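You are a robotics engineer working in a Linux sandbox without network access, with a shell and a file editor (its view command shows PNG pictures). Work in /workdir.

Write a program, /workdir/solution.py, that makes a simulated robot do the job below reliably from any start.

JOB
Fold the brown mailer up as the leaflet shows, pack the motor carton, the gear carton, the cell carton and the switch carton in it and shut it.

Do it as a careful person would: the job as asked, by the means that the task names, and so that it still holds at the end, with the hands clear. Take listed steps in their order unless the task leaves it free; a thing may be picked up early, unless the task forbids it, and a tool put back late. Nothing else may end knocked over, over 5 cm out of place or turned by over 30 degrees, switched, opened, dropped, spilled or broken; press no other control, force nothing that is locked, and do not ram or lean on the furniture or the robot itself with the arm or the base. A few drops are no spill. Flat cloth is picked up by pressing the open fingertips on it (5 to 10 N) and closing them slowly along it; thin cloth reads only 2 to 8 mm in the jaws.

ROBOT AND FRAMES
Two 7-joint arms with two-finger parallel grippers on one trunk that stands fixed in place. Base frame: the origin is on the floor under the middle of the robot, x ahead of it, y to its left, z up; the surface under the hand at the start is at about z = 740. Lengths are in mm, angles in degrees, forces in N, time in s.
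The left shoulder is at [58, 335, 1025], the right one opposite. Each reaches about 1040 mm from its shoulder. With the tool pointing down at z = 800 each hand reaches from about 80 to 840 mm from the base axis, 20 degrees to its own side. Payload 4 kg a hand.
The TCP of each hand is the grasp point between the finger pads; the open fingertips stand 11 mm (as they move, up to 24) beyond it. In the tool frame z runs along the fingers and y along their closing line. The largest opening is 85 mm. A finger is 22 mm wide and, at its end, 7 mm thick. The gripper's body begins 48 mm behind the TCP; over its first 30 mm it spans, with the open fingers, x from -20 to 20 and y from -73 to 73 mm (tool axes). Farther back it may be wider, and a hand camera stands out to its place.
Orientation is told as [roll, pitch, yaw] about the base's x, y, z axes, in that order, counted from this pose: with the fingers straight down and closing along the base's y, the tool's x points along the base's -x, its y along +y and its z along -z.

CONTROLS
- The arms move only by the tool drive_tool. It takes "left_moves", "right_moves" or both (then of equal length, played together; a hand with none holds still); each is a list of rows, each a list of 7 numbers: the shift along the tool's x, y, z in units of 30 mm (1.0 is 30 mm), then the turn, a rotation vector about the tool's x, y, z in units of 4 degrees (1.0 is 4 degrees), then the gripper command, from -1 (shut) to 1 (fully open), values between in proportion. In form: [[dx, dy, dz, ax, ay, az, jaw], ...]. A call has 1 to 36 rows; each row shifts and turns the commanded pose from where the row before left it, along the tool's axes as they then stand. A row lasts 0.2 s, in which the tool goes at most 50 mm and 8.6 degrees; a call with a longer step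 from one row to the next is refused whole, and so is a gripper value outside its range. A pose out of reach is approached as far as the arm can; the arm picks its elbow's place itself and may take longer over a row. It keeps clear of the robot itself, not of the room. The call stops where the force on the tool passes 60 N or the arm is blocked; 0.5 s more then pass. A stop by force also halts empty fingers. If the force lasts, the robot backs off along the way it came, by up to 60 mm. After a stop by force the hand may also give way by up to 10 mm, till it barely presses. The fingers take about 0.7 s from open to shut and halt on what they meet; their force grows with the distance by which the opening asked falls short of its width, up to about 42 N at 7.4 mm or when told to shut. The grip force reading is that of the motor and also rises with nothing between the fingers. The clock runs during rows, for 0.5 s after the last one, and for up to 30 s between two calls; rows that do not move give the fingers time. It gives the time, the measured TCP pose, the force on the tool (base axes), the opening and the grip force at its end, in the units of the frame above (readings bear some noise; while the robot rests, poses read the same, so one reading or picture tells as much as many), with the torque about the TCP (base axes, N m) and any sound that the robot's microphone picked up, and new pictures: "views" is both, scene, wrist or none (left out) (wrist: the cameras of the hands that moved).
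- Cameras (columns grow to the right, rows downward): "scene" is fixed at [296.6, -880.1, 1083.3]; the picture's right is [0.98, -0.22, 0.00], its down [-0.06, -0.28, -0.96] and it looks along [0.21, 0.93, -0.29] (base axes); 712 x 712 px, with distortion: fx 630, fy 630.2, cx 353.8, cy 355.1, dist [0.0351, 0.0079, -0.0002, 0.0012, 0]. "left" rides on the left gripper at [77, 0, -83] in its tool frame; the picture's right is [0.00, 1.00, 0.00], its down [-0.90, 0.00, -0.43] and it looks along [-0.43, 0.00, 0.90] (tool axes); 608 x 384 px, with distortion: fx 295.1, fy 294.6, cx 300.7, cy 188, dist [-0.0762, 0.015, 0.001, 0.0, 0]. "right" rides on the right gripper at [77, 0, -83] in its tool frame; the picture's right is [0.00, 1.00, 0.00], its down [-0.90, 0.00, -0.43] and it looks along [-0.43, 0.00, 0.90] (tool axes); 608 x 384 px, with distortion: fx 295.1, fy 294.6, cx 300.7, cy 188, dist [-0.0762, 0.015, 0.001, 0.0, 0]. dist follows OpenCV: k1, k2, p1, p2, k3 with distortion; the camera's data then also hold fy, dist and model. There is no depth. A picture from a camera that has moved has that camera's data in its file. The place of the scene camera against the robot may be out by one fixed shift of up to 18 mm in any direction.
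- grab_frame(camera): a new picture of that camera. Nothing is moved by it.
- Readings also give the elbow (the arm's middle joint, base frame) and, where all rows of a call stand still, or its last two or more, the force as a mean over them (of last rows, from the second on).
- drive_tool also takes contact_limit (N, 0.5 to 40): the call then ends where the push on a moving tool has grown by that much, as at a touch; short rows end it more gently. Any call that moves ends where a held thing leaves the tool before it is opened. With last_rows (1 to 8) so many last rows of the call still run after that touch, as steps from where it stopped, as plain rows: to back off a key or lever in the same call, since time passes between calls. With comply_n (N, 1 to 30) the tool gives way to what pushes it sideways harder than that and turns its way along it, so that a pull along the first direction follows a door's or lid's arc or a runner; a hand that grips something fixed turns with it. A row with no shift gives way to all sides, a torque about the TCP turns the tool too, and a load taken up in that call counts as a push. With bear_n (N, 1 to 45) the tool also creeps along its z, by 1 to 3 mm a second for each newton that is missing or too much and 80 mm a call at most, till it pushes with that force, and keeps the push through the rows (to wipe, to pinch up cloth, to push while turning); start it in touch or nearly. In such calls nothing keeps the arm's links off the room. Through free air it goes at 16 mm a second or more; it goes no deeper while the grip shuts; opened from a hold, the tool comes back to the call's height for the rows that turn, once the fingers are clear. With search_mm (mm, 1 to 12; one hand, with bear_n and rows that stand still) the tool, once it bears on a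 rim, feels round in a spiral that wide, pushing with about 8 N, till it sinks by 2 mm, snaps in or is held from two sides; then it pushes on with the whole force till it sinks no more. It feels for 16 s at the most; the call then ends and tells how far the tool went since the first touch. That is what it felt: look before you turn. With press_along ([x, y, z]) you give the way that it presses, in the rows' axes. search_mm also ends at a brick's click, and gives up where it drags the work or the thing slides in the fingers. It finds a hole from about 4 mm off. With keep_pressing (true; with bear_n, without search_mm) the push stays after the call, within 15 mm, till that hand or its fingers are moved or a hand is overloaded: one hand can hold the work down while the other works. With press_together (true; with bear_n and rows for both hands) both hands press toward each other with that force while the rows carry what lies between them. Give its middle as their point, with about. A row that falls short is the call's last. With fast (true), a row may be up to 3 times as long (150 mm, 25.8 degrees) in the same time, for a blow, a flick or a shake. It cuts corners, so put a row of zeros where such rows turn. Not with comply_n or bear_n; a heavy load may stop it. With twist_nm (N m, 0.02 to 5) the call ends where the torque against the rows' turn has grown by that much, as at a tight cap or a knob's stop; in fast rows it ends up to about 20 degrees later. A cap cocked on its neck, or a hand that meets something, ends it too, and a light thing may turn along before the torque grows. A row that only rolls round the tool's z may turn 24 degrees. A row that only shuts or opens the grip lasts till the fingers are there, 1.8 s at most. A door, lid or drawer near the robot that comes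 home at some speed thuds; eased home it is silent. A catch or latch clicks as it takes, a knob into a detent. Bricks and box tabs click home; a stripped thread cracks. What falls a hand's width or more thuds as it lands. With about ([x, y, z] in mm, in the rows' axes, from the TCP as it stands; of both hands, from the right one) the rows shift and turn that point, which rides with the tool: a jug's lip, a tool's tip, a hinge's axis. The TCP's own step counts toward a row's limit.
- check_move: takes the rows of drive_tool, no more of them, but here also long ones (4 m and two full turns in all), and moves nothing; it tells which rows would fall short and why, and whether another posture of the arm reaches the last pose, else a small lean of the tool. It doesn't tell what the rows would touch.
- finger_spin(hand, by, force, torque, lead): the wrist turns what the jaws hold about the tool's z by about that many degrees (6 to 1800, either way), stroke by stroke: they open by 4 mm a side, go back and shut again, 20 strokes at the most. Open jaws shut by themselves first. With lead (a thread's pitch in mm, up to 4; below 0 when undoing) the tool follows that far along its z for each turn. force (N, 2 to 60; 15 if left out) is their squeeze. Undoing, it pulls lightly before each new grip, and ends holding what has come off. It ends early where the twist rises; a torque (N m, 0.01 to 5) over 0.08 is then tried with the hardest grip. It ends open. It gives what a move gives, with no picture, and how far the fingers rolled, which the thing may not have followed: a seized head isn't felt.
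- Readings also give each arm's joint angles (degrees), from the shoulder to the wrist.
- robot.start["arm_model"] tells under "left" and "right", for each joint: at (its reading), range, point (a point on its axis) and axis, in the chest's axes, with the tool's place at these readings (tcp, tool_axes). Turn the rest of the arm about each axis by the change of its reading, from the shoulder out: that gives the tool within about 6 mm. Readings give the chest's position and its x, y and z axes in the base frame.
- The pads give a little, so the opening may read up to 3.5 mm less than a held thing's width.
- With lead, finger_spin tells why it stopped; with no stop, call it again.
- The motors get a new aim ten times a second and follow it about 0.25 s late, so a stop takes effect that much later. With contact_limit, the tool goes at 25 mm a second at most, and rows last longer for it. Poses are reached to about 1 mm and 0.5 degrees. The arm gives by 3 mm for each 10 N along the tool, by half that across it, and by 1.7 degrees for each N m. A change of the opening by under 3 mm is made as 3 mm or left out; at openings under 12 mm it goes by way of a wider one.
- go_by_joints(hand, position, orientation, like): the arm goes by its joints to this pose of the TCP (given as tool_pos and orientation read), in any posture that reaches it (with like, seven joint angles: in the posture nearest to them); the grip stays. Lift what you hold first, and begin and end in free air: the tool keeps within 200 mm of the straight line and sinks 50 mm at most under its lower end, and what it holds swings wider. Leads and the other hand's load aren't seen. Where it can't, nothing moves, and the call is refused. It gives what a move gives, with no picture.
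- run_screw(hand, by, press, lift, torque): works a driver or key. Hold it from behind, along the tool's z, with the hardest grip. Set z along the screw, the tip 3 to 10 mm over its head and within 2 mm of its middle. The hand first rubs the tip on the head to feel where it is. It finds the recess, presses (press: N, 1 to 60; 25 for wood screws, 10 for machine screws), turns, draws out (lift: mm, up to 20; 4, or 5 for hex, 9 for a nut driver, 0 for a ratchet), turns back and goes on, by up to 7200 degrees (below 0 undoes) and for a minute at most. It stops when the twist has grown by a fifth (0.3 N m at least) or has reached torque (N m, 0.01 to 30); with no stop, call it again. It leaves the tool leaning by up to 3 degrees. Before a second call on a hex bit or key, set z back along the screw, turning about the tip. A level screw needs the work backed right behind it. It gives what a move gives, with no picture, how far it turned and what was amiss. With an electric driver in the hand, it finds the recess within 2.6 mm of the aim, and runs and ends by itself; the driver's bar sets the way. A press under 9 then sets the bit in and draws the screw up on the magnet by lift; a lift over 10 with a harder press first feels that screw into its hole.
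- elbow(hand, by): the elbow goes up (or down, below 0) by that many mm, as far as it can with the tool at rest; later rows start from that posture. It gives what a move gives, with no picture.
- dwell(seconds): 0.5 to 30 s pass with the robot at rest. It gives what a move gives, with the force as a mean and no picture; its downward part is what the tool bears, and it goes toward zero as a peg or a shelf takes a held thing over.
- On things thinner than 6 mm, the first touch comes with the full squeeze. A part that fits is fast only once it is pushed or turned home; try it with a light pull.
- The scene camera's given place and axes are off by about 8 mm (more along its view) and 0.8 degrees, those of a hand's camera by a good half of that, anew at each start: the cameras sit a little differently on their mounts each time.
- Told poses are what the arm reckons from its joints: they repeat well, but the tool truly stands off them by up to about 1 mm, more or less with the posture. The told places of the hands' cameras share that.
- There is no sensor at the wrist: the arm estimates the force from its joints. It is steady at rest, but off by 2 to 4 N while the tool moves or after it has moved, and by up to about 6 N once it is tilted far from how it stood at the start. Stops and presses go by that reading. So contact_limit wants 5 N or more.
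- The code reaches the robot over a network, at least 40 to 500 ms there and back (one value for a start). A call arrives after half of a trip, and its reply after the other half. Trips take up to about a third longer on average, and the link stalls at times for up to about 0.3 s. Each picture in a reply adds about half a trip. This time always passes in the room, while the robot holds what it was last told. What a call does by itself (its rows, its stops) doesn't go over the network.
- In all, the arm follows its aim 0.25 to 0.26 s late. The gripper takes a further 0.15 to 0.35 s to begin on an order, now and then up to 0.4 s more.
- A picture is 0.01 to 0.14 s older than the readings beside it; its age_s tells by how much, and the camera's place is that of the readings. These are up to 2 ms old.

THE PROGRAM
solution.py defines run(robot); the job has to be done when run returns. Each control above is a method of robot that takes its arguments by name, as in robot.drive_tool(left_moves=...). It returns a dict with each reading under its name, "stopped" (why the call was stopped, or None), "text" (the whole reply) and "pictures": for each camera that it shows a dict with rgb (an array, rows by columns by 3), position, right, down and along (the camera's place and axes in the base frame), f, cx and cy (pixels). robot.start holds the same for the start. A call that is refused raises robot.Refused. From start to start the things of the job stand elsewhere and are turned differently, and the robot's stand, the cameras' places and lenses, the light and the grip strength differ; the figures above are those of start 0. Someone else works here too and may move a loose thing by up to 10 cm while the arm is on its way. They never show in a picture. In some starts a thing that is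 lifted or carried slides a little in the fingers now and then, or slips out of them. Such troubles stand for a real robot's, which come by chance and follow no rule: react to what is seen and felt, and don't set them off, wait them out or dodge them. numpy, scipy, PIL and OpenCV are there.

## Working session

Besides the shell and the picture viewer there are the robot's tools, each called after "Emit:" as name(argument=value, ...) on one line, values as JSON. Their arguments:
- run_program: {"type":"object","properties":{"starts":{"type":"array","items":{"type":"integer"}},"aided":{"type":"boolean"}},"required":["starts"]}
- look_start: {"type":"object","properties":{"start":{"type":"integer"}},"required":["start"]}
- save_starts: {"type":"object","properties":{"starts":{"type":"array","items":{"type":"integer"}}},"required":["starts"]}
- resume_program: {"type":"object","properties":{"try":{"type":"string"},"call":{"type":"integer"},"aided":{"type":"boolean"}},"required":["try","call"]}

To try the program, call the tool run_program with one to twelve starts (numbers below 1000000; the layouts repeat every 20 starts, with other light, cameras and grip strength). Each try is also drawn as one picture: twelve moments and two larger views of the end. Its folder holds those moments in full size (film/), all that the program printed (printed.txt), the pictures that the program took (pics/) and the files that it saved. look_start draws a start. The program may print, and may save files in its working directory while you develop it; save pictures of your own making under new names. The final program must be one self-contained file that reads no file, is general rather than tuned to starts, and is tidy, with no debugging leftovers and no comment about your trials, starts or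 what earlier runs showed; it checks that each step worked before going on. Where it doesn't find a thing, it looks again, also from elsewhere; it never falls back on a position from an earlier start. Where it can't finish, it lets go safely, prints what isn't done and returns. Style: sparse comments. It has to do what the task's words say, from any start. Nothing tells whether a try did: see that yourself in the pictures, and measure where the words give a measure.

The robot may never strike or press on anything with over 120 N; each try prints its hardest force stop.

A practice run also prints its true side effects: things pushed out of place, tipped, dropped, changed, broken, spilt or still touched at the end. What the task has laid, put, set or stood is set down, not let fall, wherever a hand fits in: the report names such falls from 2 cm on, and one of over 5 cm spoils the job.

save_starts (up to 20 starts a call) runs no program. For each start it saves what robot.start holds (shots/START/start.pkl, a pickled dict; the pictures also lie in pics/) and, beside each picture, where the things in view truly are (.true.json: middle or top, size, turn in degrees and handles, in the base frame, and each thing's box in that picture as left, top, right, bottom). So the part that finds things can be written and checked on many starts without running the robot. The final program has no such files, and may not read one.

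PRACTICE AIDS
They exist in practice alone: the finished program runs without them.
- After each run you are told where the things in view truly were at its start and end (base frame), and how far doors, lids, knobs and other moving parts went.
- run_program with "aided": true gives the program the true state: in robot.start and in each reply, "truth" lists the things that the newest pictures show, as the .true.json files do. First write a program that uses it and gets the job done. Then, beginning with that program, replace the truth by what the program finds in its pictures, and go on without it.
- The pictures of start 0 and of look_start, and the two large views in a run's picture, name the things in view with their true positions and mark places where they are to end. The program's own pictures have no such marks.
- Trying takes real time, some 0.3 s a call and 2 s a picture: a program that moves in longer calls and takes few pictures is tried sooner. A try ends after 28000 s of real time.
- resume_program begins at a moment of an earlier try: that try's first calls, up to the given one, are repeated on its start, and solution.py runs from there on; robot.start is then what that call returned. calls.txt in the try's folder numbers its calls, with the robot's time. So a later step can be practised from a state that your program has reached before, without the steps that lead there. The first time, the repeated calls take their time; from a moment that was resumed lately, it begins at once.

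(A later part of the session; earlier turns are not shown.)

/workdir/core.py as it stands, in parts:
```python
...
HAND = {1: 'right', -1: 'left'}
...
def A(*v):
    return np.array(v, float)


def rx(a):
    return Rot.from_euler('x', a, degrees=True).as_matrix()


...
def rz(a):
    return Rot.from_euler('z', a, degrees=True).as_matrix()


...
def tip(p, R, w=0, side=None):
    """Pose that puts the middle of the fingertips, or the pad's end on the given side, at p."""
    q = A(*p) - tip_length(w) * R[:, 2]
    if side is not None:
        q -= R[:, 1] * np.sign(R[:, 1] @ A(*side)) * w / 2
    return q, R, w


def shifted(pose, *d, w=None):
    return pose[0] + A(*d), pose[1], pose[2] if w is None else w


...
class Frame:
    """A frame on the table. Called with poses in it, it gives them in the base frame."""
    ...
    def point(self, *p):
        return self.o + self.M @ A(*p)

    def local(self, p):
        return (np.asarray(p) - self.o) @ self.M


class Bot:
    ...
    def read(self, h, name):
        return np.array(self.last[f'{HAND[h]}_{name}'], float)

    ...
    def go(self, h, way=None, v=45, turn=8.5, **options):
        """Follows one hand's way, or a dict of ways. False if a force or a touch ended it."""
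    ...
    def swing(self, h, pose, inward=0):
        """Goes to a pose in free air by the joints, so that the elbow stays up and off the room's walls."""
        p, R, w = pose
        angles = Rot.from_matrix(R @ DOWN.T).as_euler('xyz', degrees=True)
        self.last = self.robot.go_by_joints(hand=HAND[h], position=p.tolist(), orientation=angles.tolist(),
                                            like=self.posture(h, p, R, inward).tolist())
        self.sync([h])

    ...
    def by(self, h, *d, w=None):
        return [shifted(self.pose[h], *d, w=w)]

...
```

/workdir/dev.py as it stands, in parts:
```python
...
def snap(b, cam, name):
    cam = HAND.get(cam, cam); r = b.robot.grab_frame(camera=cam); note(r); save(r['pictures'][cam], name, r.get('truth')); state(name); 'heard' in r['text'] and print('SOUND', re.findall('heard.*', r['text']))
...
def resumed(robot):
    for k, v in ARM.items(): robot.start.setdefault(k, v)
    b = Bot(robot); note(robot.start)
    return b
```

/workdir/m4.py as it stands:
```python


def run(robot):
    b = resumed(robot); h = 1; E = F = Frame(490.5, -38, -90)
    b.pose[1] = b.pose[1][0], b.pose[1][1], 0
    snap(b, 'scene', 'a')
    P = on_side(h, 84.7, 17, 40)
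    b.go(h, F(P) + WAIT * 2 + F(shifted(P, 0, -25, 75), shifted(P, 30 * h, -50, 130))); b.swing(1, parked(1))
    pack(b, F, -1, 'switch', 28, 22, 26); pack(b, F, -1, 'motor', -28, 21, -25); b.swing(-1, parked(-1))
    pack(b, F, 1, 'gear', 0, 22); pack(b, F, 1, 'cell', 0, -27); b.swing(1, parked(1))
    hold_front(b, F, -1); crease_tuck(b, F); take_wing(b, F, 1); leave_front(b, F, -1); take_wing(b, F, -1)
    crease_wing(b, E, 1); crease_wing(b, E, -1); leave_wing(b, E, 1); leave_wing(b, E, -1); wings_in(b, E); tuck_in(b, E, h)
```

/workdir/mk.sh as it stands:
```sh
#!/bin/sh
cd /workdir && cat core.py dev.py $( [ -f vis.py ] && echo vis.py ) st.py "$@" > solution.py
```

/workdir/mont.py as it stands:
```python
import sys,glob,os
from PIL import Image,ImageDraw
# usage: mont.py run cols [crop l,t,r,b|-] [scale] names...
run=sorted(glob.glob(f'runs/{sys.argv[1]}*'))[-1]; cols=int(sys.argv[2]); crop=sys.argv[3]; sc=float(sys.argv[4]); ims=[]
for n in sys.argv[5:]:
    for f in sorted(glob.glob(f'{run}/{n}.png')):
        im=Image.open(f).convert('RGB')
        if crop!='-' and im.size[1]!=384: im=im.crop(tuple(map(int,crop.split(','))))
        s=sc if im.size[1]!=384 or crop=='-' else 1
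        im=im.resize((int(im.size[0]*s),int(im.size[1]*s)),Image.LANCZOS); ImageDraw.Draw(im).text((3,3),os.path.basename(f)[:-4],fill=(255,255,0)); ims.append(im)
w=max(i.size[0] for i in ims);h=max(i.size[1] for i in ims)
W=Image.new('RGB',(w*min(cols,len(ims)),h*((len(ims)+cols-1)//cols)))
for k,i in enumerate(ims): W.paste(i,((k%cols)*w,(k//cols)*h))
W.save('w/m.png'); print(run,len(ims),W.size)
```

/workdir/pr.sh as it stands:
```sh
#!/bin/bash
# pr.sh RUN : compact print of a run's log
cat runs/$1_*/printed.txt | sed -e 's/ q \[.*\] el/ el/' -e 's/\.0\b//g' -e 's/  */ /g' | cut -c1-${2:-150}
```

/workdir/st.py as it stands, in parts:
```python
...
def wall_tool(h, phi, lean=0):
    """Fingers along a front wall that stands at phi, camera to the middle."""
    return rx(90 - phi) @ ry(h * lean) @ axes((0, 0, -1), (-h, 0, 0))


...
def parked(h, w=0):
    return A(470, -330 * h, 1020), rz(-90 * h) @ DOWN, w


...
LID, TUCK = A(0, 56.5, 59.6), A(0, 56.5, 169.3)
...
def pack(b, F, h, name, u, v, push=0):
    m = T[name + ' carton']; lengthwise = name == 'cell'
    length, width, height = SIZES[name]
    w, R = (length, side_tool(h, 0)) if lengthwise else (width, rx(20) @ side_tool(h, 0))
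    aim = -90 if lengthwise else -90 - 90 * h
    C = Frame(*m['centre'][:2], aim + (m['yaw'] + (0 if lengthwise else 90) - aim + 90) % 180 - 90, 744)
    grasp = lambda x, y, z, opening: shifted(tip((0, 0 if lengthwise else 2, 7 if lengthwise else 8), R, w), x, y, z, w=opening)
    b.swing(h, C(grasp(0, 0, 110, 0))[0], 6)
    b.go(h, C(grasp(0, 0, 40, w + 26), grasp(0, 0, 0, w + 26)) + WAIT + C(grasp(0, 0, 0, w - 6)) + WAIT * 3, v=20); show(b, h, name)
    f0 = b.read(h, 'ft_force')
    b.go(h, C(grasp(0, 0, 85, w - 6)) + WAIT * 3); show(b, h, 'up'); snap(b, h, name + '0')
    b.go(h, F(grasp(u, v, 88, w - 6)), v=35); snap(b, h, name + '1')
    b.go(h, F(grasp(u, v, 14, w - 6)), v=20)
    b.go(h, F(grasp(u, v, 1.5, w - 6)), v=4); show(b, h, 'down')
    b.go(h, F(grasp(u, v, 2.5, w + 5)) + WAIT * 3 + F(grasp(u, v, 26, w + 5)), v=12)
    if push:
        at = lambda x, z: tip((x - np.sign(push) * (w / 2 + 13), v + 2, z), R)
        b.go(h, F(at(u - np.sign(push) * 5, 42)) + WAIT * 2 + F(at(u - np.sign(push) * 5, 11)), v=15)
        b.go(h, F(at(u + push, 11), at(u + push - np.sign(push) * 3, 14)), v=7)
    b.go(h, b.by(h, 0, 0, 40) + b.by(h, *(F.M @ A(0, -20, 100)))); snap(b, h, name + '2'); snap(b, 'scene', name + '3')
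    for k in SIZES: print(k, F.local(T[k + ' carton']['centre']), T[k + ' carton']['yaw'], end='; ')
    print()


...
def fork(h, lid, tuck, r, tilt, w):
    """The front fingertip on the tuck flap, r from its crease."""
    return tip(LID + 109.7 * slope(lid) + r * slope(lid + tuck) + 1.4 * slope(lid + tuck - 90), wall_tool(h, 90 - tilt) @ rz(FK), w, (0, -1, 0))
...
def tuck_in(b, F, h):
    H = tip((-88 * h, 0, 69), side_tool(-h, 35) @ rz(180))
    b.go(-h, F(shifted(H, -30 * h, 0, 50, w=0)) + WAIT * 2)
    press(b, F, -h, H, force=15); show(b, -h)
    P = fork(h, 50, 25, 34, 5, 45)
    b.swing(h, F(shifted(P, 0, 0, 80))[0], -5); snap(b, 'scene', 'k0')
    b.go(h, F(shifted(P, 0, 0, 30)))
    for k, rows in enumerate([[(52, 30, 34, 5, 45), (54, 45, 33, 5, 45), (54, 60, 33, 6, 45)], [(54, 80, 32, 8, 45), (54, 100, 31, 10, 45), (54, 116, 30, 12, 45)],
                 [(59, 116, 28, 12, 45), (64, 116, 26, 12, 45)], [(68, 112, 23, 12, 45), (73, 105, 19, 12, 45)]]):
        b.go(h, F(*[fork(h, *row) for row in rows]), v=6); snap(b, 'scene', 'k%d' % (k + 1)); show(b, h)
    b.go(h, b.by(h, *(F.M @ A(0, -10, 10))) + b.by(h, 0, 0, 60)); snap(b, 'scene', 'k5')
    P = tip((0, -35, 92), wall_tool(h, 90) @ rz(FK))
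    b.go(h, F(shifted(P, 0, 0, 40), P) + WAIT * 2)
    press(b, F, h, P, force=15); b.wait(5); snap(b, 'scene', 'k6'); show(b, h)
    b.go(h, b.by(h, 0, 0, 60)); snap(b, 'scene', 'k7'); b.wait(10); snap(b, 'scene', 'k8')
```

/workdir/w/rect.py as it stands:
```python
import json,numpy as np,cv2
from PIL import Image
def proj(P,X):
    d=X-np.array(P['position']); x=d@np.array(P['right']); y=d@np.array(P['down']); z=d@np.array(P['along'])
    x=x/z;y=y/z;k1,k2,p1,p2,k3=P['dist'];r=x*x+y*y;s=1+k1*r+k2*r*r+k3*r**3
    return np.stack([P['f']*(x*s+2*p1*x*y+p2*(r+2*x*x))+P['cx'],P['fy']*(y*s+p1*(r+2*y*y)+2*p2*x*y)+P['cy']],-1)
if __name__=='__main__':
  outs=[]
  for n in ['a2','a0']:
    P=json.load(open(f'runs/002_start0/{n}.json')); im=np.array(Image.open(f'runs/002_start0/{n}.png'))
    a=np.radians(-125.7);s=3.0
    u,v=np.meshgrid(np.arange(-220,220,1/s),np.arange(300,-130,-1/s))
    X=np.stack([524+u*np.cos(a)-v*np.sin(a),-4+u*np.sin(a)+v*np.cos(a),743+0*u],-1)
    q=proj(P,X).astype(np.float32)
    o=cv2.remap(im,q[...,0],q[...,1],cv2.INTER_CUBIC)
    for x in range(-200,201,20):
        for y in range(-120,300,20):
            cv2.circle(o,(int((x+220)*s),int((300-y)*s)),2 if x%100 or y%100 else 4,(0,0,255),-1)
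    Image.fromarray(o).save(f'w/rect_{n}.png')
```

View /workdir/w/m.png

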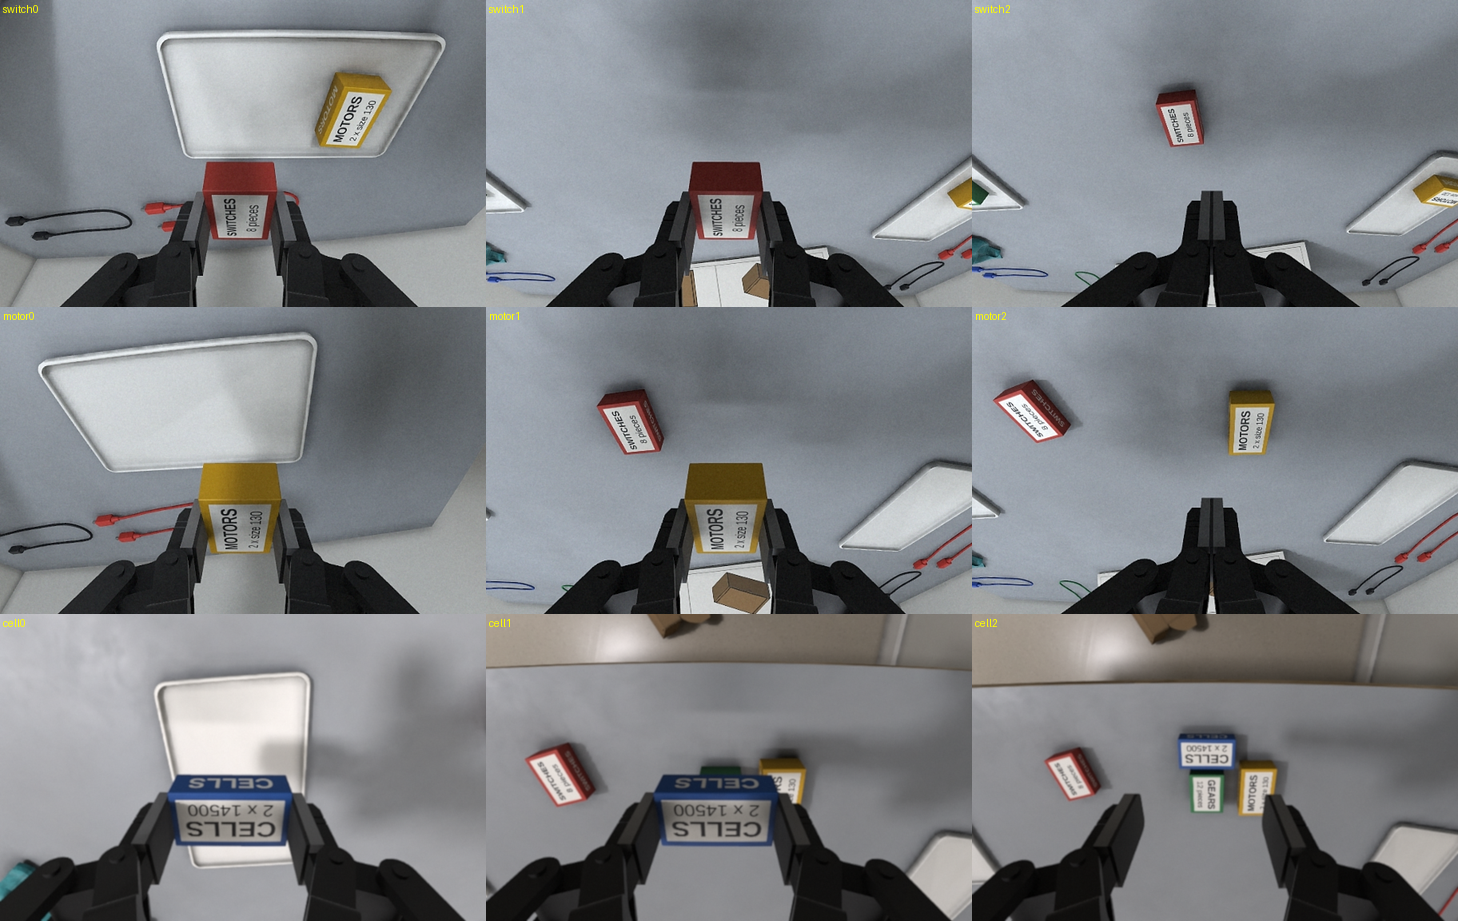

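```bash
cd /workdir
python3 - <<'E'
s=open('st.py').read()
s=s.replace("b.go(h, F(grasp(u, v, 88, w - 6)), v=35); snap(b, h, name + '1')","b.go(h, F(grasp(F.local(C.o)[0], (F.local(C.o)[1] - 10) / 2, 85, w - 6), grasp(220 * h, -10, 85, w - 6), grasp(u, -10, 85, w - 6), grasp(u, v, 75, w - 6)), v=35); snap(b, h, name + '1')")
s=s.replace("b.go(h, b.by(h, 0, 0, 40) + b.by(h, *(F.M @ A(0, -20, 100)))); snap(b, h, name + '2'); snap(b, 'scene', name + '3')","b.go(h, b.by(h, 0, 0, 40) + b.by(h, *(F.M @ A(0, -20, 100)))); snap(b, h, name + '2'); b.go(h, F(grasp(260 * h, -20, 150, w))); snap(b, 'scene', name + '3')")
open('st.py','w').write(s)
s=open('m4.py').read()
s=s.replace("b.swing(1, parked(1))\n    pack","b.go({g: b.by(g, 0, -140 * g, 40) for g in HAND}); b.swing(1, parked(1)); snap(b, 'scene', 'a')\n    pack")
open('m4.py','w').write(s)
E
./mk.sh m4.py; python3 mock.py 14 2>&1 | grep -v '^motor'
```

```text
start 14 [run:528 r j6=-26 jump32 el473] [run:528 l el428] [run:528 r j6=-8] [pack:483 l el435] motor [-291.   143.5   15. ] -105.0; switch [-275.   229.5   13. ] -101.0; gear [375.  141.5  14. ] -84.0; cell [385.   53.5  13. ] -88.0; 
[pack:483 r el489] motor [-291.   143.5   15. ] -105.0; switch [-275.   229.5   13. ] -101.0; gear [375.  141.5  14. ] -84.0; cell [385.   53.5  13. ] -88.0; 
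[crease_tuck:445 r el441] [crease_tuck:446 r el542] [crease_tuck:447 r el555] [leave_front:438 l el428] [wings_in:466 r el430] time 233
```

Emit:
resume_program(try="027_start14", call=138, aided=true)

```text
start 14: the program ran to its end; ended at 622 s after 124 calls; force stops 0; side effects: none; picture: runs/030_start14/film.png
truly, at the start (base frame, mm): brown mailer middle [558.0, -33.0, 741.0], turned -95.0 degrees; motor carton middle [634.0, 253.0, 755.0], turned -105.0 degrees; brown mailer inside top [562.0, -33.0, 743.0], turned -95.0 degrees; gear carton middle [632.0, -413.0, 754.0], turned -84.0 degrees; cell carton middle [544.0, -423.0, 753.0], turned -88.0 degrees; switch carton middle [720.0, 237.0, 753.0], turned -101.0 degrees; brown mailer left inner wall middle [573.0, 148.0, 741.0], turned to 0.0 degrees (shut 90.0, open 0.0); brown mailer left wall top middle [571.0, 116.0, 741.0], turned to 0.0 degrees (shut 90.0, open 0.0); brown mailer left front ear middle [483.0, 84.0, 741.0], turned to -0.0 degrees (shut 90.0, open 0.0); brown mailer left outer wall middle [568.0, 84.0, 741.0], turned to -0.0 degrees (shut 90.0, open 0.0); brown mailer right inner wall middle [543.0, -214.0, 741.0], turned to 0.0 degrees (shut 90.0, open 0.0); brown mailer right wall top middle [545.0, -182.0, 741.0], turned to 0.0 degrees (shut 90.0, open 0.0); brown mailer left back ear middle [651.0, 70.0, 741.0], turned to 0.0 degrees (shut 90.0, open 0.0); brown mailer right front ear middle [465.0, -135.0, 741.0], turned to -0.0 degrees (shut 90.0, open 0.0); brown mailer right outer wall middle [548.0, -150.0, 741.0], turned to -0.0 degrees (shut 90.0, open 0.0); white kit tray middle [677.0, 245.0, 745.0], turned -101.0 degrees
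truly, at the end (base frame, mm): brown mailer middle [537.0, -49.0, 741.0], turned -90.0 degrees; motor carton middle [556.0, 4.0, 754.0], turned 180.0 degrees; brown mailer inside top [541.0, -49.0, 743.0], turned -90.0 degrees; gear carton middle [558.0, -53.0, 753.0], turned 1.0 degrees; switch carton middle [556.0, -110.0, 752.0], turned -176.0 degrees; brown mailer tuck flap middle [481.0, -49.0, 863.0], turned to 46.5 degrees (shut 90.0, open 0.0); brown mailer left front ear middle [506.0, 36.0, 769.0], turned to 89.5 degrees (shut 90.0, open 0.0); brown mailer left wall top middle [538.0, 36.0, 800.0], turned to 85.3 degrees (shut 90.0, open 0.0); brown mailer left outer wall middle [538.0, 39.0, 771.0], turned to 89.5 degrees (shut 90.0, open 0.0); brown mailer left lid wing middle [536.0, 29.0, 817.0], turned to 87.9 degrees (shut 90.0, open 0.0); brown mailer left inner wall middle [538.0, 32.0, 772.0], turned to 94.0 degrees (shut 90.0, open 0.0); brown mailer lid middle [549.0, -49.0, 833.0], turned to 50.7 degrees (shut 90.0, open 0.0); brown mailer front wall middle [481.0, -49.0, 770.0], turned to 90.1 degrees (shut 90.0, open 0.0); brown mailer right lid wing middle [535.0, -127.0, 817.0], turned to 87.9 degrees (shut 90.0, open 0.0); brown mailer right wall top middle [537.0, -135.0, 800.0], turned to 86.1 degrees (shut 90.0, open 0.0); brown mailer back wall middle [593.0, -50.0, 771.0], turned to 91.3 degrees (shut 90.0, open 0.0)
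truly, parts that move: brown mailer left inner wall turns from 90 (shut) to 0 (open) degrees: 0 at the start, 0 to 94 on the way, 94 at the end; brown mailer left wall top turns from 90 (shut) to 0 (open) degrees: 0 at the start, 0 to 85.4 on the way, 85.3 at the end; brown mailer left front ear turns from 90 (shut) to 0 (open) degrees: -0 at the start, -0 to 89.5 on the way, 89.5 at the end; brown mailer left outer wall turns from 90 (shut) to 0 (open) degrees: -0 at the start, -0 to 89.8 on the way, 89.5 at the end; brown mailer right inner wall turns from 90 (shut) to 0 (open) degrees: 0 at the start, 0 to 94 on the way, 93.1 at the end; brown mailer right wall top turns from 90 (shut) to 0 (open) degrees: 0 at the start, 0 to 86.5 on the way, 86.1 at the end; brown mailer left back ear turns from 90 (shut) to 0 (open) degrees: 0 at the start, 0 to 0 on the way, 0 at the end; brown mailer right front ear turns from 90 (shut) to 0 (open) degrees: -0 at the start, -0 to 89.5 on the way, 89.5 at the end

   v4 [483.0, -39.0, 741.0] -89.0 0 bw=89 fw=90 lfe=90 liw=94 llw=88 low=90 lwt=85 l=51 rbe=90 rfe=90 riw=93 rlw=88 row=90 rwt=86 tf=36
 r t 564.0 at [ 462.6 -121.1  840.4] err [ 0.  -0.9  0.3] F [-1.   2.   0.9] w 35.3 q [  5  41   7 109 -59  58  43] el -311.0
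 l t 564.0 at [462.4  42.9 840.3] err [-0.2 -1.3  0.2] F [ 0.6 -0.2 -0.1] w 34.6 q [ 14  42   6 108 -65  54  39] el 265.0
   v5 [482.0, -40.0, 741.0] -89.0 0 bw=89 fw=90 lfe=90 liw=94 llw=88 low=90 lwt=85 l=45 rbe=90 rfe=90 riw=93 rlw=88 row=90 rwt=86 tf=36
 l t 572.5 at [491.   64.1 818.2] err [0. 0. 0.] F [-2.2  1.3 12.4] w 0.0 q [ 16  42   7 108 -66  45  44] el 258.0
   k0 [482.0, -46.0, 741.0] -90.0 0 bw=91 fw=90 lfe=90 liw=94 llw=88 low=90 lwt=85 l=45 rbe=90 rfe=90 riw=93 rlw=88 row=90 rwt=86 tf=41
   k1 [489.0, -47.0, 741.0] -91.0 0 bw=91 fw=90 lfe=90 liw=94 llw=88 low=90 lwt=85 l=53 rbe=90 rfe=90 riw=93 rlw=88 row=90 rwt=86 tf=59
 r t 589.0 at [448.  -37.1 875.8] err [ 0.4  0.9 -0.4] F [-3.1 -0.3  0.9] w 45.1 q [  11   40  -45   97   39   55 -162] el -286.0
   k2 [519.0, -48.0, 741.0] -91.0 0 bw=91 fw=90 lfe=90 liw=94 llw=88 low=90 lwt=85 l=61 rbe=90 rfe=90 riw=93 rlw=88 row=90 rwt=86 tf=60
 r t 591.6 at [469.  -37.9 861.5] err [-0.1  0.1  0.5] F [-1.8 -0.5  0.4] w 45.1 q [  19   37  -32  100   39   45 -162] el -254.0
   k3 [519.0, -48.0, 741.0] -91.0 0 bw=91 fw=90 lfe=90 liw=94 llw=88 low=90 lwt=85 l=67 rbe=90 rfe=90 riw=93 rlw=88 row=90 rwt=86 tf=57
 r t 593.8 at [465.1 -37.5 848.8] err [0.7 0.5 0.9] F [1.8 0.1 0.9] w 45.5 q [  23   36  -27  102   38   42 -162] el -240.0
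   k4 [516.0, -48.0, 741.0] -90.0 0 bw=91 fw=90 lfe=90 liw=94 llw=88 low=90 lwt=85 l=74 rbe=90 rfe=90 riw=93 rlw=88 row=90 rwt=86 tf=47
 r t 595.9 at [458.2 -37.6 839.3] err [0.7 0.4 0.4] F [ 2.9 -0.8  0.1] w 45.1 q [  27   36  -21  104   34   38 -160] el -224.0
   k5 [512.0, -47.0, 741.0] -90.0 0 bw=91 fw=90 lfe=90 liw=94 llw=88 low=90 lwt=85 l=49 rbe=90 rfe=90 riw=93 rlw=88 row=90 rwt=86 tf=46
   k6 [537.0, -49.0, 741.0] -90.0 0 bw=91 fw=90 lfe=90 liw=94 llw=88 low=90 lwt=85 l=74 rbe=90 rfe=90 riw=93 rlw=88 row=90 rwt=86 tf=61
 r t 608.8 at [456.  -37.1 827.8] err [  0.5   0.2 -15.1] F [0.5 0.3 0.7] w 0.0 q [  20   42  -26   94   22   49 -145] el -238.0
   k7 [537.0, -49.0, 741.0] -90.0 0 bw=91 fw=90 lfe=90 liw=94 llw=88 low=90 lwt=85 l=51 rbe=90 rfe=90 riw=93 rlw=88 row=90 rwt=86 tf=46
   k8 [537.0, -49.0, 741.0] -90.0 0 bw=91 fw=90 lfe=90 liw=94 llw=88 low=90 lwt=85 l=51 rbe=90 rfe=90 riw=93 rlw=88 row=90 rwt=86 tf=46
```

```bash
cd /workdir; ./pr.sh 030 | head -54 | sed -e 's/bw=[0-9]* //' -e 's/ [lr][bf]e=[0-9]*//g' -e 's/ [lr]\(iw\|ow\|wt\)=[0-9]*//g' | grep -v '^up\|^ [a-z]*[01] ' ; python3 mont.py 030 4 120,200,460,480 1 cell3 t1 t2 v0 v1 v2 v3 v4 v5 k0 k1 k2
```

```text
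 a [491, -37, 742] -90 0 fw=89
 a [491, -37, 741] -90 0 fw=89
switch l t 334.4 at [719.1 231.2 774.3] err [0.2 0.1 0.3] F [-0.6 1.4 0.9] w 33.9 el 294
down l t 345.7 at [506.7 -65.1 773.4] err [0.2 0.9 1.9] F [1.5 1.9 4. ] w 33.9 el 195
 switch2 [491, -39, 741] -90 0 fw=89
 switch3 [491, -39, 741] -90 0 fw=89
motor [-291. 143.5 15. ] -105; switch [52. 21.5 12. ] -177; gear [375. 141.5 14. ] -84; cell [385. 53.5 13. ] -88; 
motor l t 364 at [632.3 247. 774.4] err [-0.2 -0.3 0.6] F [-0.2 0.3 0.9] w 36 el 289
down l t 375.1 at [504.6 -10.1 784.9] err [-1. -0.1 13.6] F [-4.9 5.1 23.3] w 36 el 204
 motor2 [490, -34, 741] -90 0 fw=89
 motor3 [490, -34, 741] -90 0 fw=89
motor [-53. 19.5 14. ] -180; switch [48. 18.5 12. ] -178; gear [375. 141.5 14. ] -84; cell [385. 53.5 13. ] -88; 
gear r t 396 at [ 631.1 -407.2 774.1] err [-0.3 -0.1 0.3] F [-0.4 -0.7 -0.6] w 36 el -298
down r t 407.3 at [505.9 -38.2 773.3] err [-0.7 -0.2 2. ] F [ 0. -1.5 4.7] w 36 el -162
 gear2 [490, -34, 741] -90 0 fw=89
 gear3 [490, -34, 741] -90 0 fw=89
motor [-54. 19.5 14. ] -179; switch [54. 18.5 12. ] -178; gear [ 0. 21.5 13. ] 0; cell [385. 53.5 13. ] -88; 
cell r t 435.1 at [ 544.2 -422.8 771.4] err [0.2 0.2 0.4] F [ 0. 0.3 -1.7] w 56 el -316
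down r t 444.5 at [465.1 -37.1 770.4] err [1.6 0.9 1.9] F [-0.1 -0.6 3.1] w 56 el 3
 cell2 [490, -34, 741] -90 0 fw=89
 cell3 [490, -34, 741] -90 0 fw=89
motor [-54. 19.5 14. ] -179; switch [54. 18.5 12. ] -178; gear [ 0. 21.5 13. ] 0; cell [ -0. -25.5 12. ] -90; 
front l t 471.1 at [433.7 24.4 790.9] err [-0.3 0.2 -0.3] F [ 1.4 0.1 -0.1] w 3.1 el 317
tuck r t 481.8 at [ 546.9 -110.4 935.7] err [-0.1 -0.2 0. ] F [-0.9 -0.7 -0.4] w 3.1 el -385
 r t 487.1 at [ 519.9 -110.1 909.4] err [-0.7 0.1 0.1] F [-1. -0.7 2.3] w 2.8 el -417
 t2 [490, -34, 742] -90 0 fw=90 tf=90
wing r t 500.3 at [ 547.1 -155. 890. ] err [ 0.1 -0.8 0.1] F [-0.4 0.1 -0.3] w 2.8 el -342
wing l t 509.5 at [547.1 77.8 890.7] err [ 0.1 -0.4 0.8] F [ 0.2 0.3 -0.5] w 2.8 el 339
 g11 [492, -38, 741] -88 0 fw=90 llw=-2 rlw=120 tf=23
 r t 516.1 at [511.6 -92.5 890.1] err [-1.6 3.2 0.2] F [-2.3 4.9 1.1] w 3.1 el -29
 g1-1 [491, -41, 742] -87 0 fw=90 llw=117 rlw=64 tf=21
 l t 525.8 at [512.4 21.1 891.2] err [-0.8 1.4 1.3] F [-2.2 4.5 2.4] w 2.8 el 20
 r t 549.3 at [ 560.7 -116.9 901.4] err [ 0.6 -3.7 2.8] F [-3.5 -7.4 3. ] w 35.7 el -308
 l t 549.3 at [561.3 40.9 902.3] err [1.2 3.7 3.7] F [-0.7 8.3 4.4] w 35.7 el 268
 v2 [491, -40, 741] -87 0 fw=90 llw=88 l=31 rlw=96 tf=36
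 r t 552.5 at [ 506.2 -117.6 888.4] err [ 1.5 -4.4 -0.5] F [ 1.2 -5.1 -0.9] w 36 el -304
 l t 552.5 at [505.6 39.8 889.6] err [0.9 2.6 0.7] F [0.9 6.4 2.2] w 35.7 el 259
 v3 [489, -39, 741] -88 0 fw=90 llw=88 l=51 rlw=96 tf=36
 r t 554.7 at [ 483.5 -117.9 869.5] err [ 0.8 -3.7 0.3] F [ 1. -4. 0.] w 35.7 el -308
runs/030_start14 12 (1360, 840)
```

View /workdir/w/m.png

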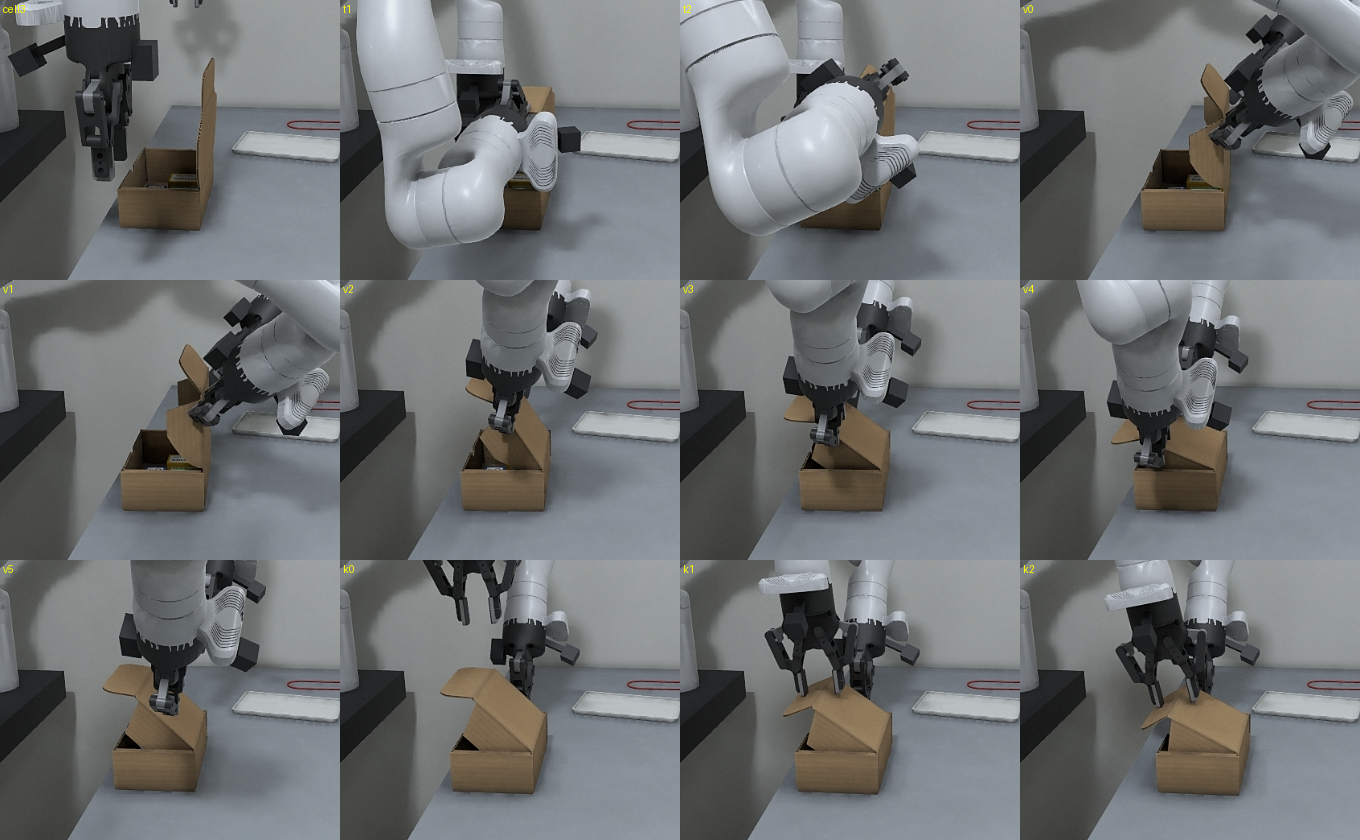

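```bash
cd /workdir
tail -32 runs/030_start14/calls.txt | cut -c1-110; python3 - <<'E'
s=open('st.py').read()
i=s.index('    H = tip((-88'); j=s.index('    P = fork(h, 50')
s=s[:i]+'''    H = tip((0, 65.5, 42), rx(-20) @ wall_tool(-h, 90, 25) @ rz(180))
    b.swing(-h, F(shifted(H, -40 * h, 30, 110))[0], 6)
    b.go(-h, F(shifted(H, 0, 22, 40), shifted(H, 0, 15, 0), H), v=25)
'''+s[j:]
s=s.replace("    b.go(h, b.by(h, 0, 0, 60)); snap(b, 'scene', 'k7')","    b.go(h, b.by(h, 0, 0, 60)); b.go(-h, F(shifted(H, 0, 15, 0), shifted(H, -40 * h, 30, 110))); snap(b, 'scene', 'k7')")
open('st.py','w').write(s)
open('m5.py','w').write('''

def run(robot):
    b = resumed(robot); h = 1; E = F = Frame(490.5, -38, -90)
    tuck_in(b, E, h)
''')
E
./mk.sh m4.py; python3 mock.py 14 2>&1 | tail -1;  ./mk.sh m5.py
```

```text
231 554.7 s drive_tool
232 554.9 s grab_frame
233 557.3 s drive_tool
234 564.0 s dwell
235 564.2 s grab_frame
236 567.8 s drive_tool
237 568.1 s grab_frame
238 570.0 s drive_tool
239 571.2 s drive_tool
240 572.5 s drive_tool
241 583.6 s go_by_joints
242 583.8 s grab_frame
243 585.9 s drive_tool
244 589.0 s drive_tool
245 589.2 s grab_frame
246 591.6 s drive_tool
247 591.8 s grab_frame
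248 593.8 s drive_tool
249 594.1 s grab_frame
250 595.9 s drive_tool
251 596.1 s grab_frame
252 598.0 s drive_tool
253 598.3 s grab_frame
254 600.5 s drive_tool
255 601.7 s drive_tool
256 603.1 s drive_tool
257 608.8 s dwell
258 609.1 s grab_frame
259 610.6 s drive_tool
260 610.9 s grab_frame
261 622.0 s dwell
262 622.2 s grab_frame
[crease_tuck:445 r el441] [crease_tuck:446 r el542] [crease_tuck:447 r el555] [leave_front:438 l el428] [wings_in:466 r el430] time 236
```

Emit:
resume_program(try="030_start14", call=237, aided=true)

```text
start 14: the program ran to its end; ended at 629 s after 25 calls; force stops 0; side effects: none; picture: runs/031_start14/film.png
truly, at the start (base frame, mm): brown mailer middle [558.0, -33.0, 741.0], turned -95.0 degrees; motor carton middle [634.0, 253.0, 755.0], turned -105.0 degrees; brown mailer inside top [562.0, -33.0, 743.0], turned -95.0 degrees; gear carton middle [632.0, -413.0, 754.0], turned -84.0 degrees; cell carton middle [544.0, -423.0, 753.0], turned -88.0 degrees; switch carton middle [720.0, 237.0, 753.0], turned -101.0 degrees; brown mailer left inner wall middle [573.0, 148.0, 741.0], turned to 0.0 degrees (shut 90.0, open 0.0); brown mailer left wall top middle [571.0, 116.0, 741.0], turned to 0.0 degrees (shut 90.0, open 0.0); brown mailer left front ear middle [483.0, 84.0, 741.0], turned to -0.0 degrees (shut 90.0, open 0.0); brown mailer left outer wall middle [568.0, 84.0, 741.0], turned to -0.0 degrees (shut 90.0, open 0.0); brown mailer right inner wall middle [543.0, -214.0, 741.0], turned to 0.0 degrees (shut 90.0, open 0.0); brown mailer right wall top middle [545.0, -182.0, 741.0], turned to 0.0 degrees (shut 90.0, open 0.0); brown mailer left back ear middle [651.0, 70.0, 741.0], turned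 to 0.0 degrees (shut 90.0, open 0.0); brown mailer right front ear middle [465.0, -135.0, 741.0], turned to -0.0 degrees (shut 90.0, open 0.0); brown mailer right outer wall middle [548.0, -150.0, 741.0], turned to -0.0 degrees (shut 90.0, open 0.0); white kit tray middle [677.0, 245.0, 745.0], turned -101.0 degrees
truly, at the end (base frame, mm): brown mailer middle [489.0, -40.0, 741.0], turned -90.0 degrees; motor carton middle [508.0, 12.0, 754.0], turned -180.0 degrees; brown mailer inside top [493.0, -40.0, 743.0], turned -90.0 degrees; switch carton middle [510.0, -95.0, 752.0], turned -176.0 degrees; brown mailer lid middle [489.0, -40.0, 801.0], turned to 87.1 degrees (shut 90.0, open 0.0); brown mailer tuck flap middle [435.0, -40.0, 778.0], turned to 92.3 degrees (shut 90.0, open 0.0); brown mailer front wall middle [432.0, -40.0, 770.0], turned to 89.5 degrees (shut 90.0, open 0.0); brown mailer left wall top middle [488.0, 45.0, 800.0], turned to 85.3 degrees (shut 90.0, open 0.0); brown mailer right wall top middle [489.0, -125.0, 800.0], turned to 86.1 degrees (shut 90.0, open 0.0); brown mailer left lid wing middle [487.0, 37.0, 780.0], turned to 88.8 degrees (shut 90.0, open 0.0); brown mailer right lid wing middle [488.0, -117.0, 780.0], turned to 88.8 degrees (shut 90.0, open 0.0); brown mailer left inner wall middle [488.0, 41.0, 772.0], turned to 94.0 degrees (shut 90.0, open 0.0); brown mailer left front ear middle [456.0, 45.0, 769.0], turned to 89.5 degrees (shut 90.0, open 0.0); brown mailer back wall middle [545.0, -40.0, 771.0], turned to 91.0 degrees (shut 90.0, open 0.0); brown mailer right inner wall middle [489.0, -121.0, 771.0], turned to 93.1 degrees (shut 90.0, open 0.0); brown mailer right front ear middle [458.0, -125.0, 769.0], turned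 to 89.5 degrees (shut 90.0, open 0.0)
truly, parts that move: brown mailer left inner wall turns from 90 (shut) to 0 (open) degrees: 0 at the start, 0 to 94 on the way, 94 at the end; brown mailer left wall top turns from 90 (shut) to 0 (open) degrees: 0 at the start, 0 to 85.4 on the way, 85.3 at the end; brown mailer left front ear turns from 90 (shut) to 0 (open) degrees: -0 at the start, -0 to 89.5 on the way, 89.5 at the end; brown mailer left outer wall turns from 90 (shut) to 0 (open) degrees: -0 at the start, -0 to 89.5 on the way, 89.5 at the end; brown mailer right inner wall turns from 90 (shut) to 0 (open) degrees: 0 at the start, 0 to 94 on the way, 93.1 at the end; brown mailer right wall top turns from 90 (shut) to 0 (open) degrees: 0 at the start, 0 to 86.5 on the way, 86.1 at the end; brown mailer left back ear turns from 90 (shut) to 0 (open) degrees: 0 at the start, 0 to 0 on the way, 0 at the end; brown mailer right front ear turns from 90 (shut) to 0 (open) degrees: -0 at the start, -0 to 89.5 on the way, 89.5 at the end
   k0 [482.0, -39.0, 741.0] -90.0 0 bw=91 lfe=90 liw=94 llw=88 low=90 lwt=85 l=48 rbe=90 rfe=90 riw=93 rlw=88 row=90 rwt=86 tf=36
   k1 [487.0, -39.0, 741.0] -89.0 0 bw=91 fw=90 lfe=90 liw=94 llw=88 low=90 lwt=85 l=54 rbe=90 rfe=90 riw=93 rlw=88 row=90 rwt=86 tf=59
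 r t 594.9 at [448.1 -37.2 876.5] err [0.5 0.8 0.3] F [-0.7 -0.6  2.6] w 45.1 q [  11   40  -45   97   40   55 -162] el -286.0
   k2 [492.0, -39.0, 741.0] -89.0 0 bw=91 fw=90 lfe=90 liw=94 llw=88 low=90 lwt=85 l=54 rbe=90 rfe=90 riw=93 rlw=88 row=90 rwt=86 tf=111
 r t 597.5 at [468.  -37.6 861.3] err [-1.1  0.4  0.3] F [-5.8 -1.7  1.4] w 45.5 q [  19   37  -32  100   39   46 -162] el -254.0
   k3 [492.0, -39.0, 741.0] -89.0 0 bw=91 fw=90 lfe=90 liw=94 llw=88 low=90 lwt=85 l=61 rbe=90 rfe=90 riw=93 rlw=88 row=90 rwt=86 tf=112
 r t 599.7 at [464.1 -37.6 849.1] err [-0.3  0.4  1.2] F [-2.9 -2.6  2.9] w 45.5 q [  22   36  -27  102   37   42 -161] el -242.0
   k4 [492.0, -39.0, 741.0] -89.0 0 bw=91 fw=90 lfe=90 liw=94 llw=88 low=90 lwt=85 l=66 rbe=90 rfe=90 riw=93 rlw=88 row=90 rwt=86 tf=104
 r t 601.7 at [458.9 -37.7 840.9] err [1.4 0.3 2. ] F [ 1.4 -0.7  3.9] w 46.5 q [  26   36  -23  104   36   39 -161] el -229.0
   k5 [489.0, -40.0, 741.0] -90.0 0 bw=91 fw=90 lfe=90 liw=94 llw=88 low=90 lwt=85 l=66 rbe=90 rfe=90 riw=93 rlw=88 row=90 rwt=86 tf=104
   k6 [489.0, -40.0, 741.0] -90.0 0 bw=91 fw=90 lfe=90 liw=94 llw=89 low=90 lwt=85 l=87 rbe=90 rfe=90 riw=93 rlw=89 row=90 rwt=86 tf=104
 r t 614.2 at [456.9 -37.8 827.6] err [  1.   -0.6 -15. ] F [ 1.1 -0.6  1.8] w 0.0 q [  19   42  -28   94   24   50 -147] el -243.0
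   k7 [489.0, -40.0, 741.0] -90.0 0 bw=91 fw=90 lfe=90 liw=94 llw=89 low=90 lwt=85 l=87 rbe=90 rfe=90 riw=93 rlw=89 row=90 rwt=86 tf=104
   k8 [489.0, -40.0, 741.0] -90.0 0 bw=91 fw=90 lfe=90 liw=94 llw=89 low=90 lwt=85 l=87 rbe=90 rfe=90 riw=93 rlw=89 row=90 rwt=86 tf=104
```

```bash
cd /workdir; python3 mont.py 031 4 120,230,420,460 1.15 k0 k1 k2 k3 k4 k5 k6 k8
```

```text
runs/031_start14 8 (1380, 528)
```

View /workdir/w/m.png

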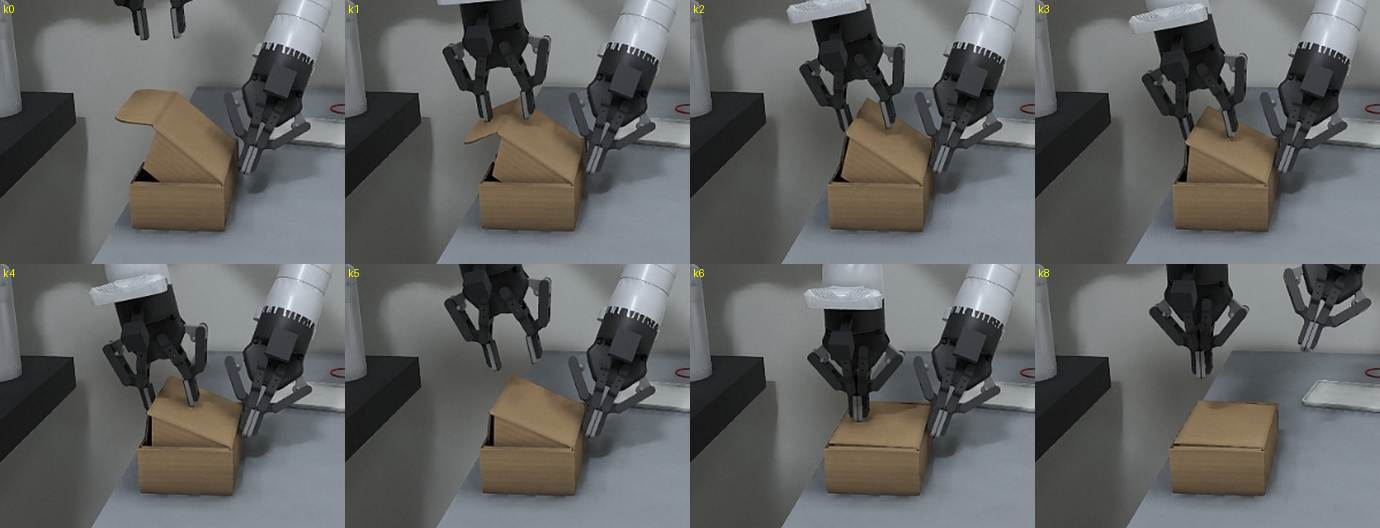

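```bash
cd /workdir
cat w/top.py | head -40; python3 - <<'E'
import pickle,numpy as np,json,glob
for n in range(20):
    th={}; trays=set()
    for f in glob.glob(f'shots/{n}/pics/*.true.json'):
        d=json.load(open(f)); d=d['things'] if isinstance(d,dict) else d
        for x in d:
            th[x['name']]=x
            if 'tray' in x['name']: trays.add((*x['centre'][:2],x['yaw']))
    m=th['brown mailer']; a=np.radians(m['yaw']); c=np.array(m['centre'][:2])+60*np.array([-np.sin(a),np.cos(a)])
    print(n,m['centre'][:2],m['yaw'],c.round(),sorted(trays,key=lambda t:-t[1]),[(k[0],*th[k+' carton']['centre'][:2]) for k in('motor','switch','gear','cell') if k+' carton' in th],[k for k in th if not any(w in k for w in('mailer','carton','tray'))])
E
```

```text
import pickle,json,numpy as np,cv2,sys
sys.path.insert(0,'w')
from rect import proj
from PIL import Image
outs=[]
s=0.3
y,x=np.meshgrid(np.arange(660,-660,-1/s),np.arange(1100,-50,-1/s))
X=np.stack([x,y,740+0*x],-1)
for i in range(20):
    S=pickle.load(open(f'shots/{i}/start.pkl','rb')); o=np.zeros(x.shape+(3,),np.uint8)
    for c in ['scene','left','right']:
        P=S['pictures'][c]; q=proj(P,X).astype(np.float32); d=X-P['position']; z=d@P['along']
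        r=np.hypot(d@P['right'],d@P['down'])/z
        im=cv2.remap(P['rgb'],q[...,0],q[...,1],cv2.INTER_LINEAR)
        ok=(z>0)&(r<1.5)&(q[...,0]>0)&(q[...,0]<P['rgb'].shape[1]-1)&(q[...,1]>0)&(q[...,1]<(240 if c!='scene' else 711))
        o[ok]=im[ok]
    for xx in range(0,1100,200):
        for yy in range(-600,601,200): cv2.circle(o,(int((660-yy)*s),int((1100-xx)*s)),2,(255,0,0),-1)
    cv2.putText(o,str(i),(5,20),0,0.7,(255,255,0),2)
    outs.append(o)
Image.fromarray(np.vstack([np.hstack(outs[k*5:k*5+5]) for k in range(4)])).save('w/m.png')
0 [524.0, -4.0] -126.0 [573. -39.] [(630.0, 361.0, -85.0), (479.0, -357.0, 82.0)] [('m', 586.0, 357.0), ('s', 674.0, 365.0), ('g', 435.0, -351.0), ('c', 522.0, -363.0)] []
1 [527.0, -27.0] -115.0 [581. -52.] [(565.0, 387.0, -92.0), (528.0, -361.0, 161.0)] [('m', 521.0, 388.0), ('s', 609.0, 385.0), ('g', 513.0, -403.0), ('c', 542.0, -320.0)] []
2 [507.0, 44.0] -103.0 [565.  31.] [(539.0, 407.0, 23.0), (504.0, -342.0, 19.0)] [('m', 556.0, 366.0), ('s', 522.0, 447.0), ('g', 490.0, -301.0), ('c', 519.0, -384.0)] []
3 [568.0, -26.0] -25.0 [593.  28.] [(535.0, -397.0, -136.0)] [('m', 492.0, 311.0), ('s', 509.0, 398.0), ('g', 565.0, -429.0), ('c', 504.0, -365.0)] []
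4 [422.0, 76.0] -144.0 [457.  27.] [(422.0, 426.0, 94.0)] [('m', 466.0, 429.0), ('s', 379.0, 423.0), ('g', 349.0, -292.0), ('c', 393.0, -368.0)] []
5 [549.0, 6.0] -104.0 [607.  -9.] [(525.0, -432.0, 117.0)] [('m', 475.0, 258.0), ('s', 516.0, 336.0), ('g', 486.0, -451.0), ('c', 565.0, -412.0)] []
6 [524.0, 138.0] -69.0 [580. 160.] [(515.0, -253.0, -19.0)] [('m', 551.0, 405.0), ('s', 611.0, 470.0), ('g', 529.0, -212.0), ('c', 501.0, -295.0)] []
7 [430.0, 14.0] -162.0 [449. -43.] [(407.0, -372.0, 22.0)] [('m', 403.0, 254.0), ('s', 389.0, 341.0), ('g', 391.0, -331.0), ('c', 423.0, -413.0)] []
8 [525.0, -145.0] 19.0 [505. -88.] [] [('m', 410.0, 338.0), ('s', 447.0, 258.0), ('g', 416.0, -402.0), ('c', 394.0, -487.0)] []
9 [423.0, 130.0] -59.0 [474. 161.] [] [('m', 327.0, 412.0), ('s', 287.0, 490.0), ('g', 441.0, -254.0), ('c', 418.0, -339.0)] []
10 [491.0, -98.0] -72.0 [548. -79.] [(489.0, -428.0, 12.0)] [('m', 666.0, 206.0), ('s', 659.0, 294.0), ('g', 480.0, -385.0), ('c', 499.0, -471.0)] []
11 [434.0, 18.0] -114.0 [489.  -6.] [(427.0, 329.0, 108.0), (471.0, -379.0, -84.0)] [('m', 468.0, 342.0), ('s', 385.0, 315.0), ('g', 514.0, -375.0), ('c', 427.0, -384.0)] []
12 [503.0, 5.0] -49.0 [548.  44.] [(491.0, 396.0, -32.0)] [('m', 468.0, 358.0), ('s', 514.0, 433.0), ('g', 547.0, -259.0), ('c', 474.0, -309.0)] []
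13 [342.0, 44.0] -61.0 [394.  73.] [(381.0, 389.0, -178.0)] [('m', 379.0, 433.0), ('s', 382.0, 345.0), ('g', 406.0, -422.0), ('c', 379.0, -338.0)] []
14 [558.0, -33.0] -95.0 [618. -38.] [(677.0, 245.0, -101.0)] [('m', 634.0, 253.0), ('s', 720.0, 237.0), ('g', 632.0, -413.0), ('c', 544.0, -423.0)] []
15 [491.0, 114.0] -72.0 [548. 133.] [(517.0, 459.0, 86.0)] [('m', 561.0, 456.0), ('s', 473.0, 462.0), ('g', 514.0, -218.0), ('c', 561.0, -292.0)] []
16 [476.0, 5.0] -77.0 [534.  18.] [(490.0, 412.0, 177.0), (503.0, -306.0, 129.0)] [('m', 493.0, 456.0), ('s', 488.0, 368.0), ('g', 468.0, -333.0), ('c', 537.0, -278.0)] []
17 [387.0, 61.0] -74.0 [445.  78.] [] [('m', 511.0, 379.0), ('s', 432.0, 416.0), ('g', 357.0, -368.0), ('c', 376.0, -282.0)] []
18 [530.0, -79.0] -109.0 [587. -99.] [] [('m', 520.0, 336.0), ('s', 507.0, 249.0), ('g', 676.0, -391.0), ('c', 592.0, -364.0)] []
19 [356.0, -63.0] -68.0 [412. -41.] [(350.0, -401.0, 161.0)] [('m', 369.0, 284.0), ('s', 295.0, 238.0), ('g', 336.0, -443.0), ('c', 365.0, -360.0)] []
```

```bash
cd /workdir; cat w/wall.py | head -30; python3 w/wall.py 2>&1 | tail -22
```

```text
import pickle,numpy as np,cv2,sys
sys.path.insert(0,'w')
from rect import proj
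from PIL import Image
outs=[]; s=0.3
y,x=np.meshgrid(np.arange(900,250,-1/s),np.arange(1000,150,-1/s)); X=np.stack([x,y,740+0*x],-1)
for i in range(20):
    S=pickle.load(open(f'shots/{i}/start.pkl','rb')); o=np.zeros(x.shape+(3,),np.uint8)
    for c in ['scene','left']:
        P=S['pictures'][c]; q=proj(P,X).astype(np.float32); d=X-P['position']; z=d@P['along']; r=np.hypot(d@P['right'],d@P['down'])/z
        im=cv2.remap(P['rgb'],q[...,0],q[...,1],cv2.INTER_LINEAR)
        ok=(z>0)&(r<1.5)&(q[...,0]>0)&(q[...,0]<P['rgb'].shape[1]-1)&(q[...,1]>0)&(q[...,1]<(240 if c!='scene' else 711)); o[ok]=im[ok]
    for yy in range(300,900,100): cv2.line(o,(int((900-yy)*s),0),(int((900-yy)*s),255 if yy==500 else 12),(255,0,0),1)
    cv2.putText(o,str(i),(5,30),0,0.6,(255,255,0),2); outs.append(o)
Image.fromarray(np.vstack([np.hstack(outs[k*10:k*10+10]) for k in range(2)])).save('w/m.png')
```

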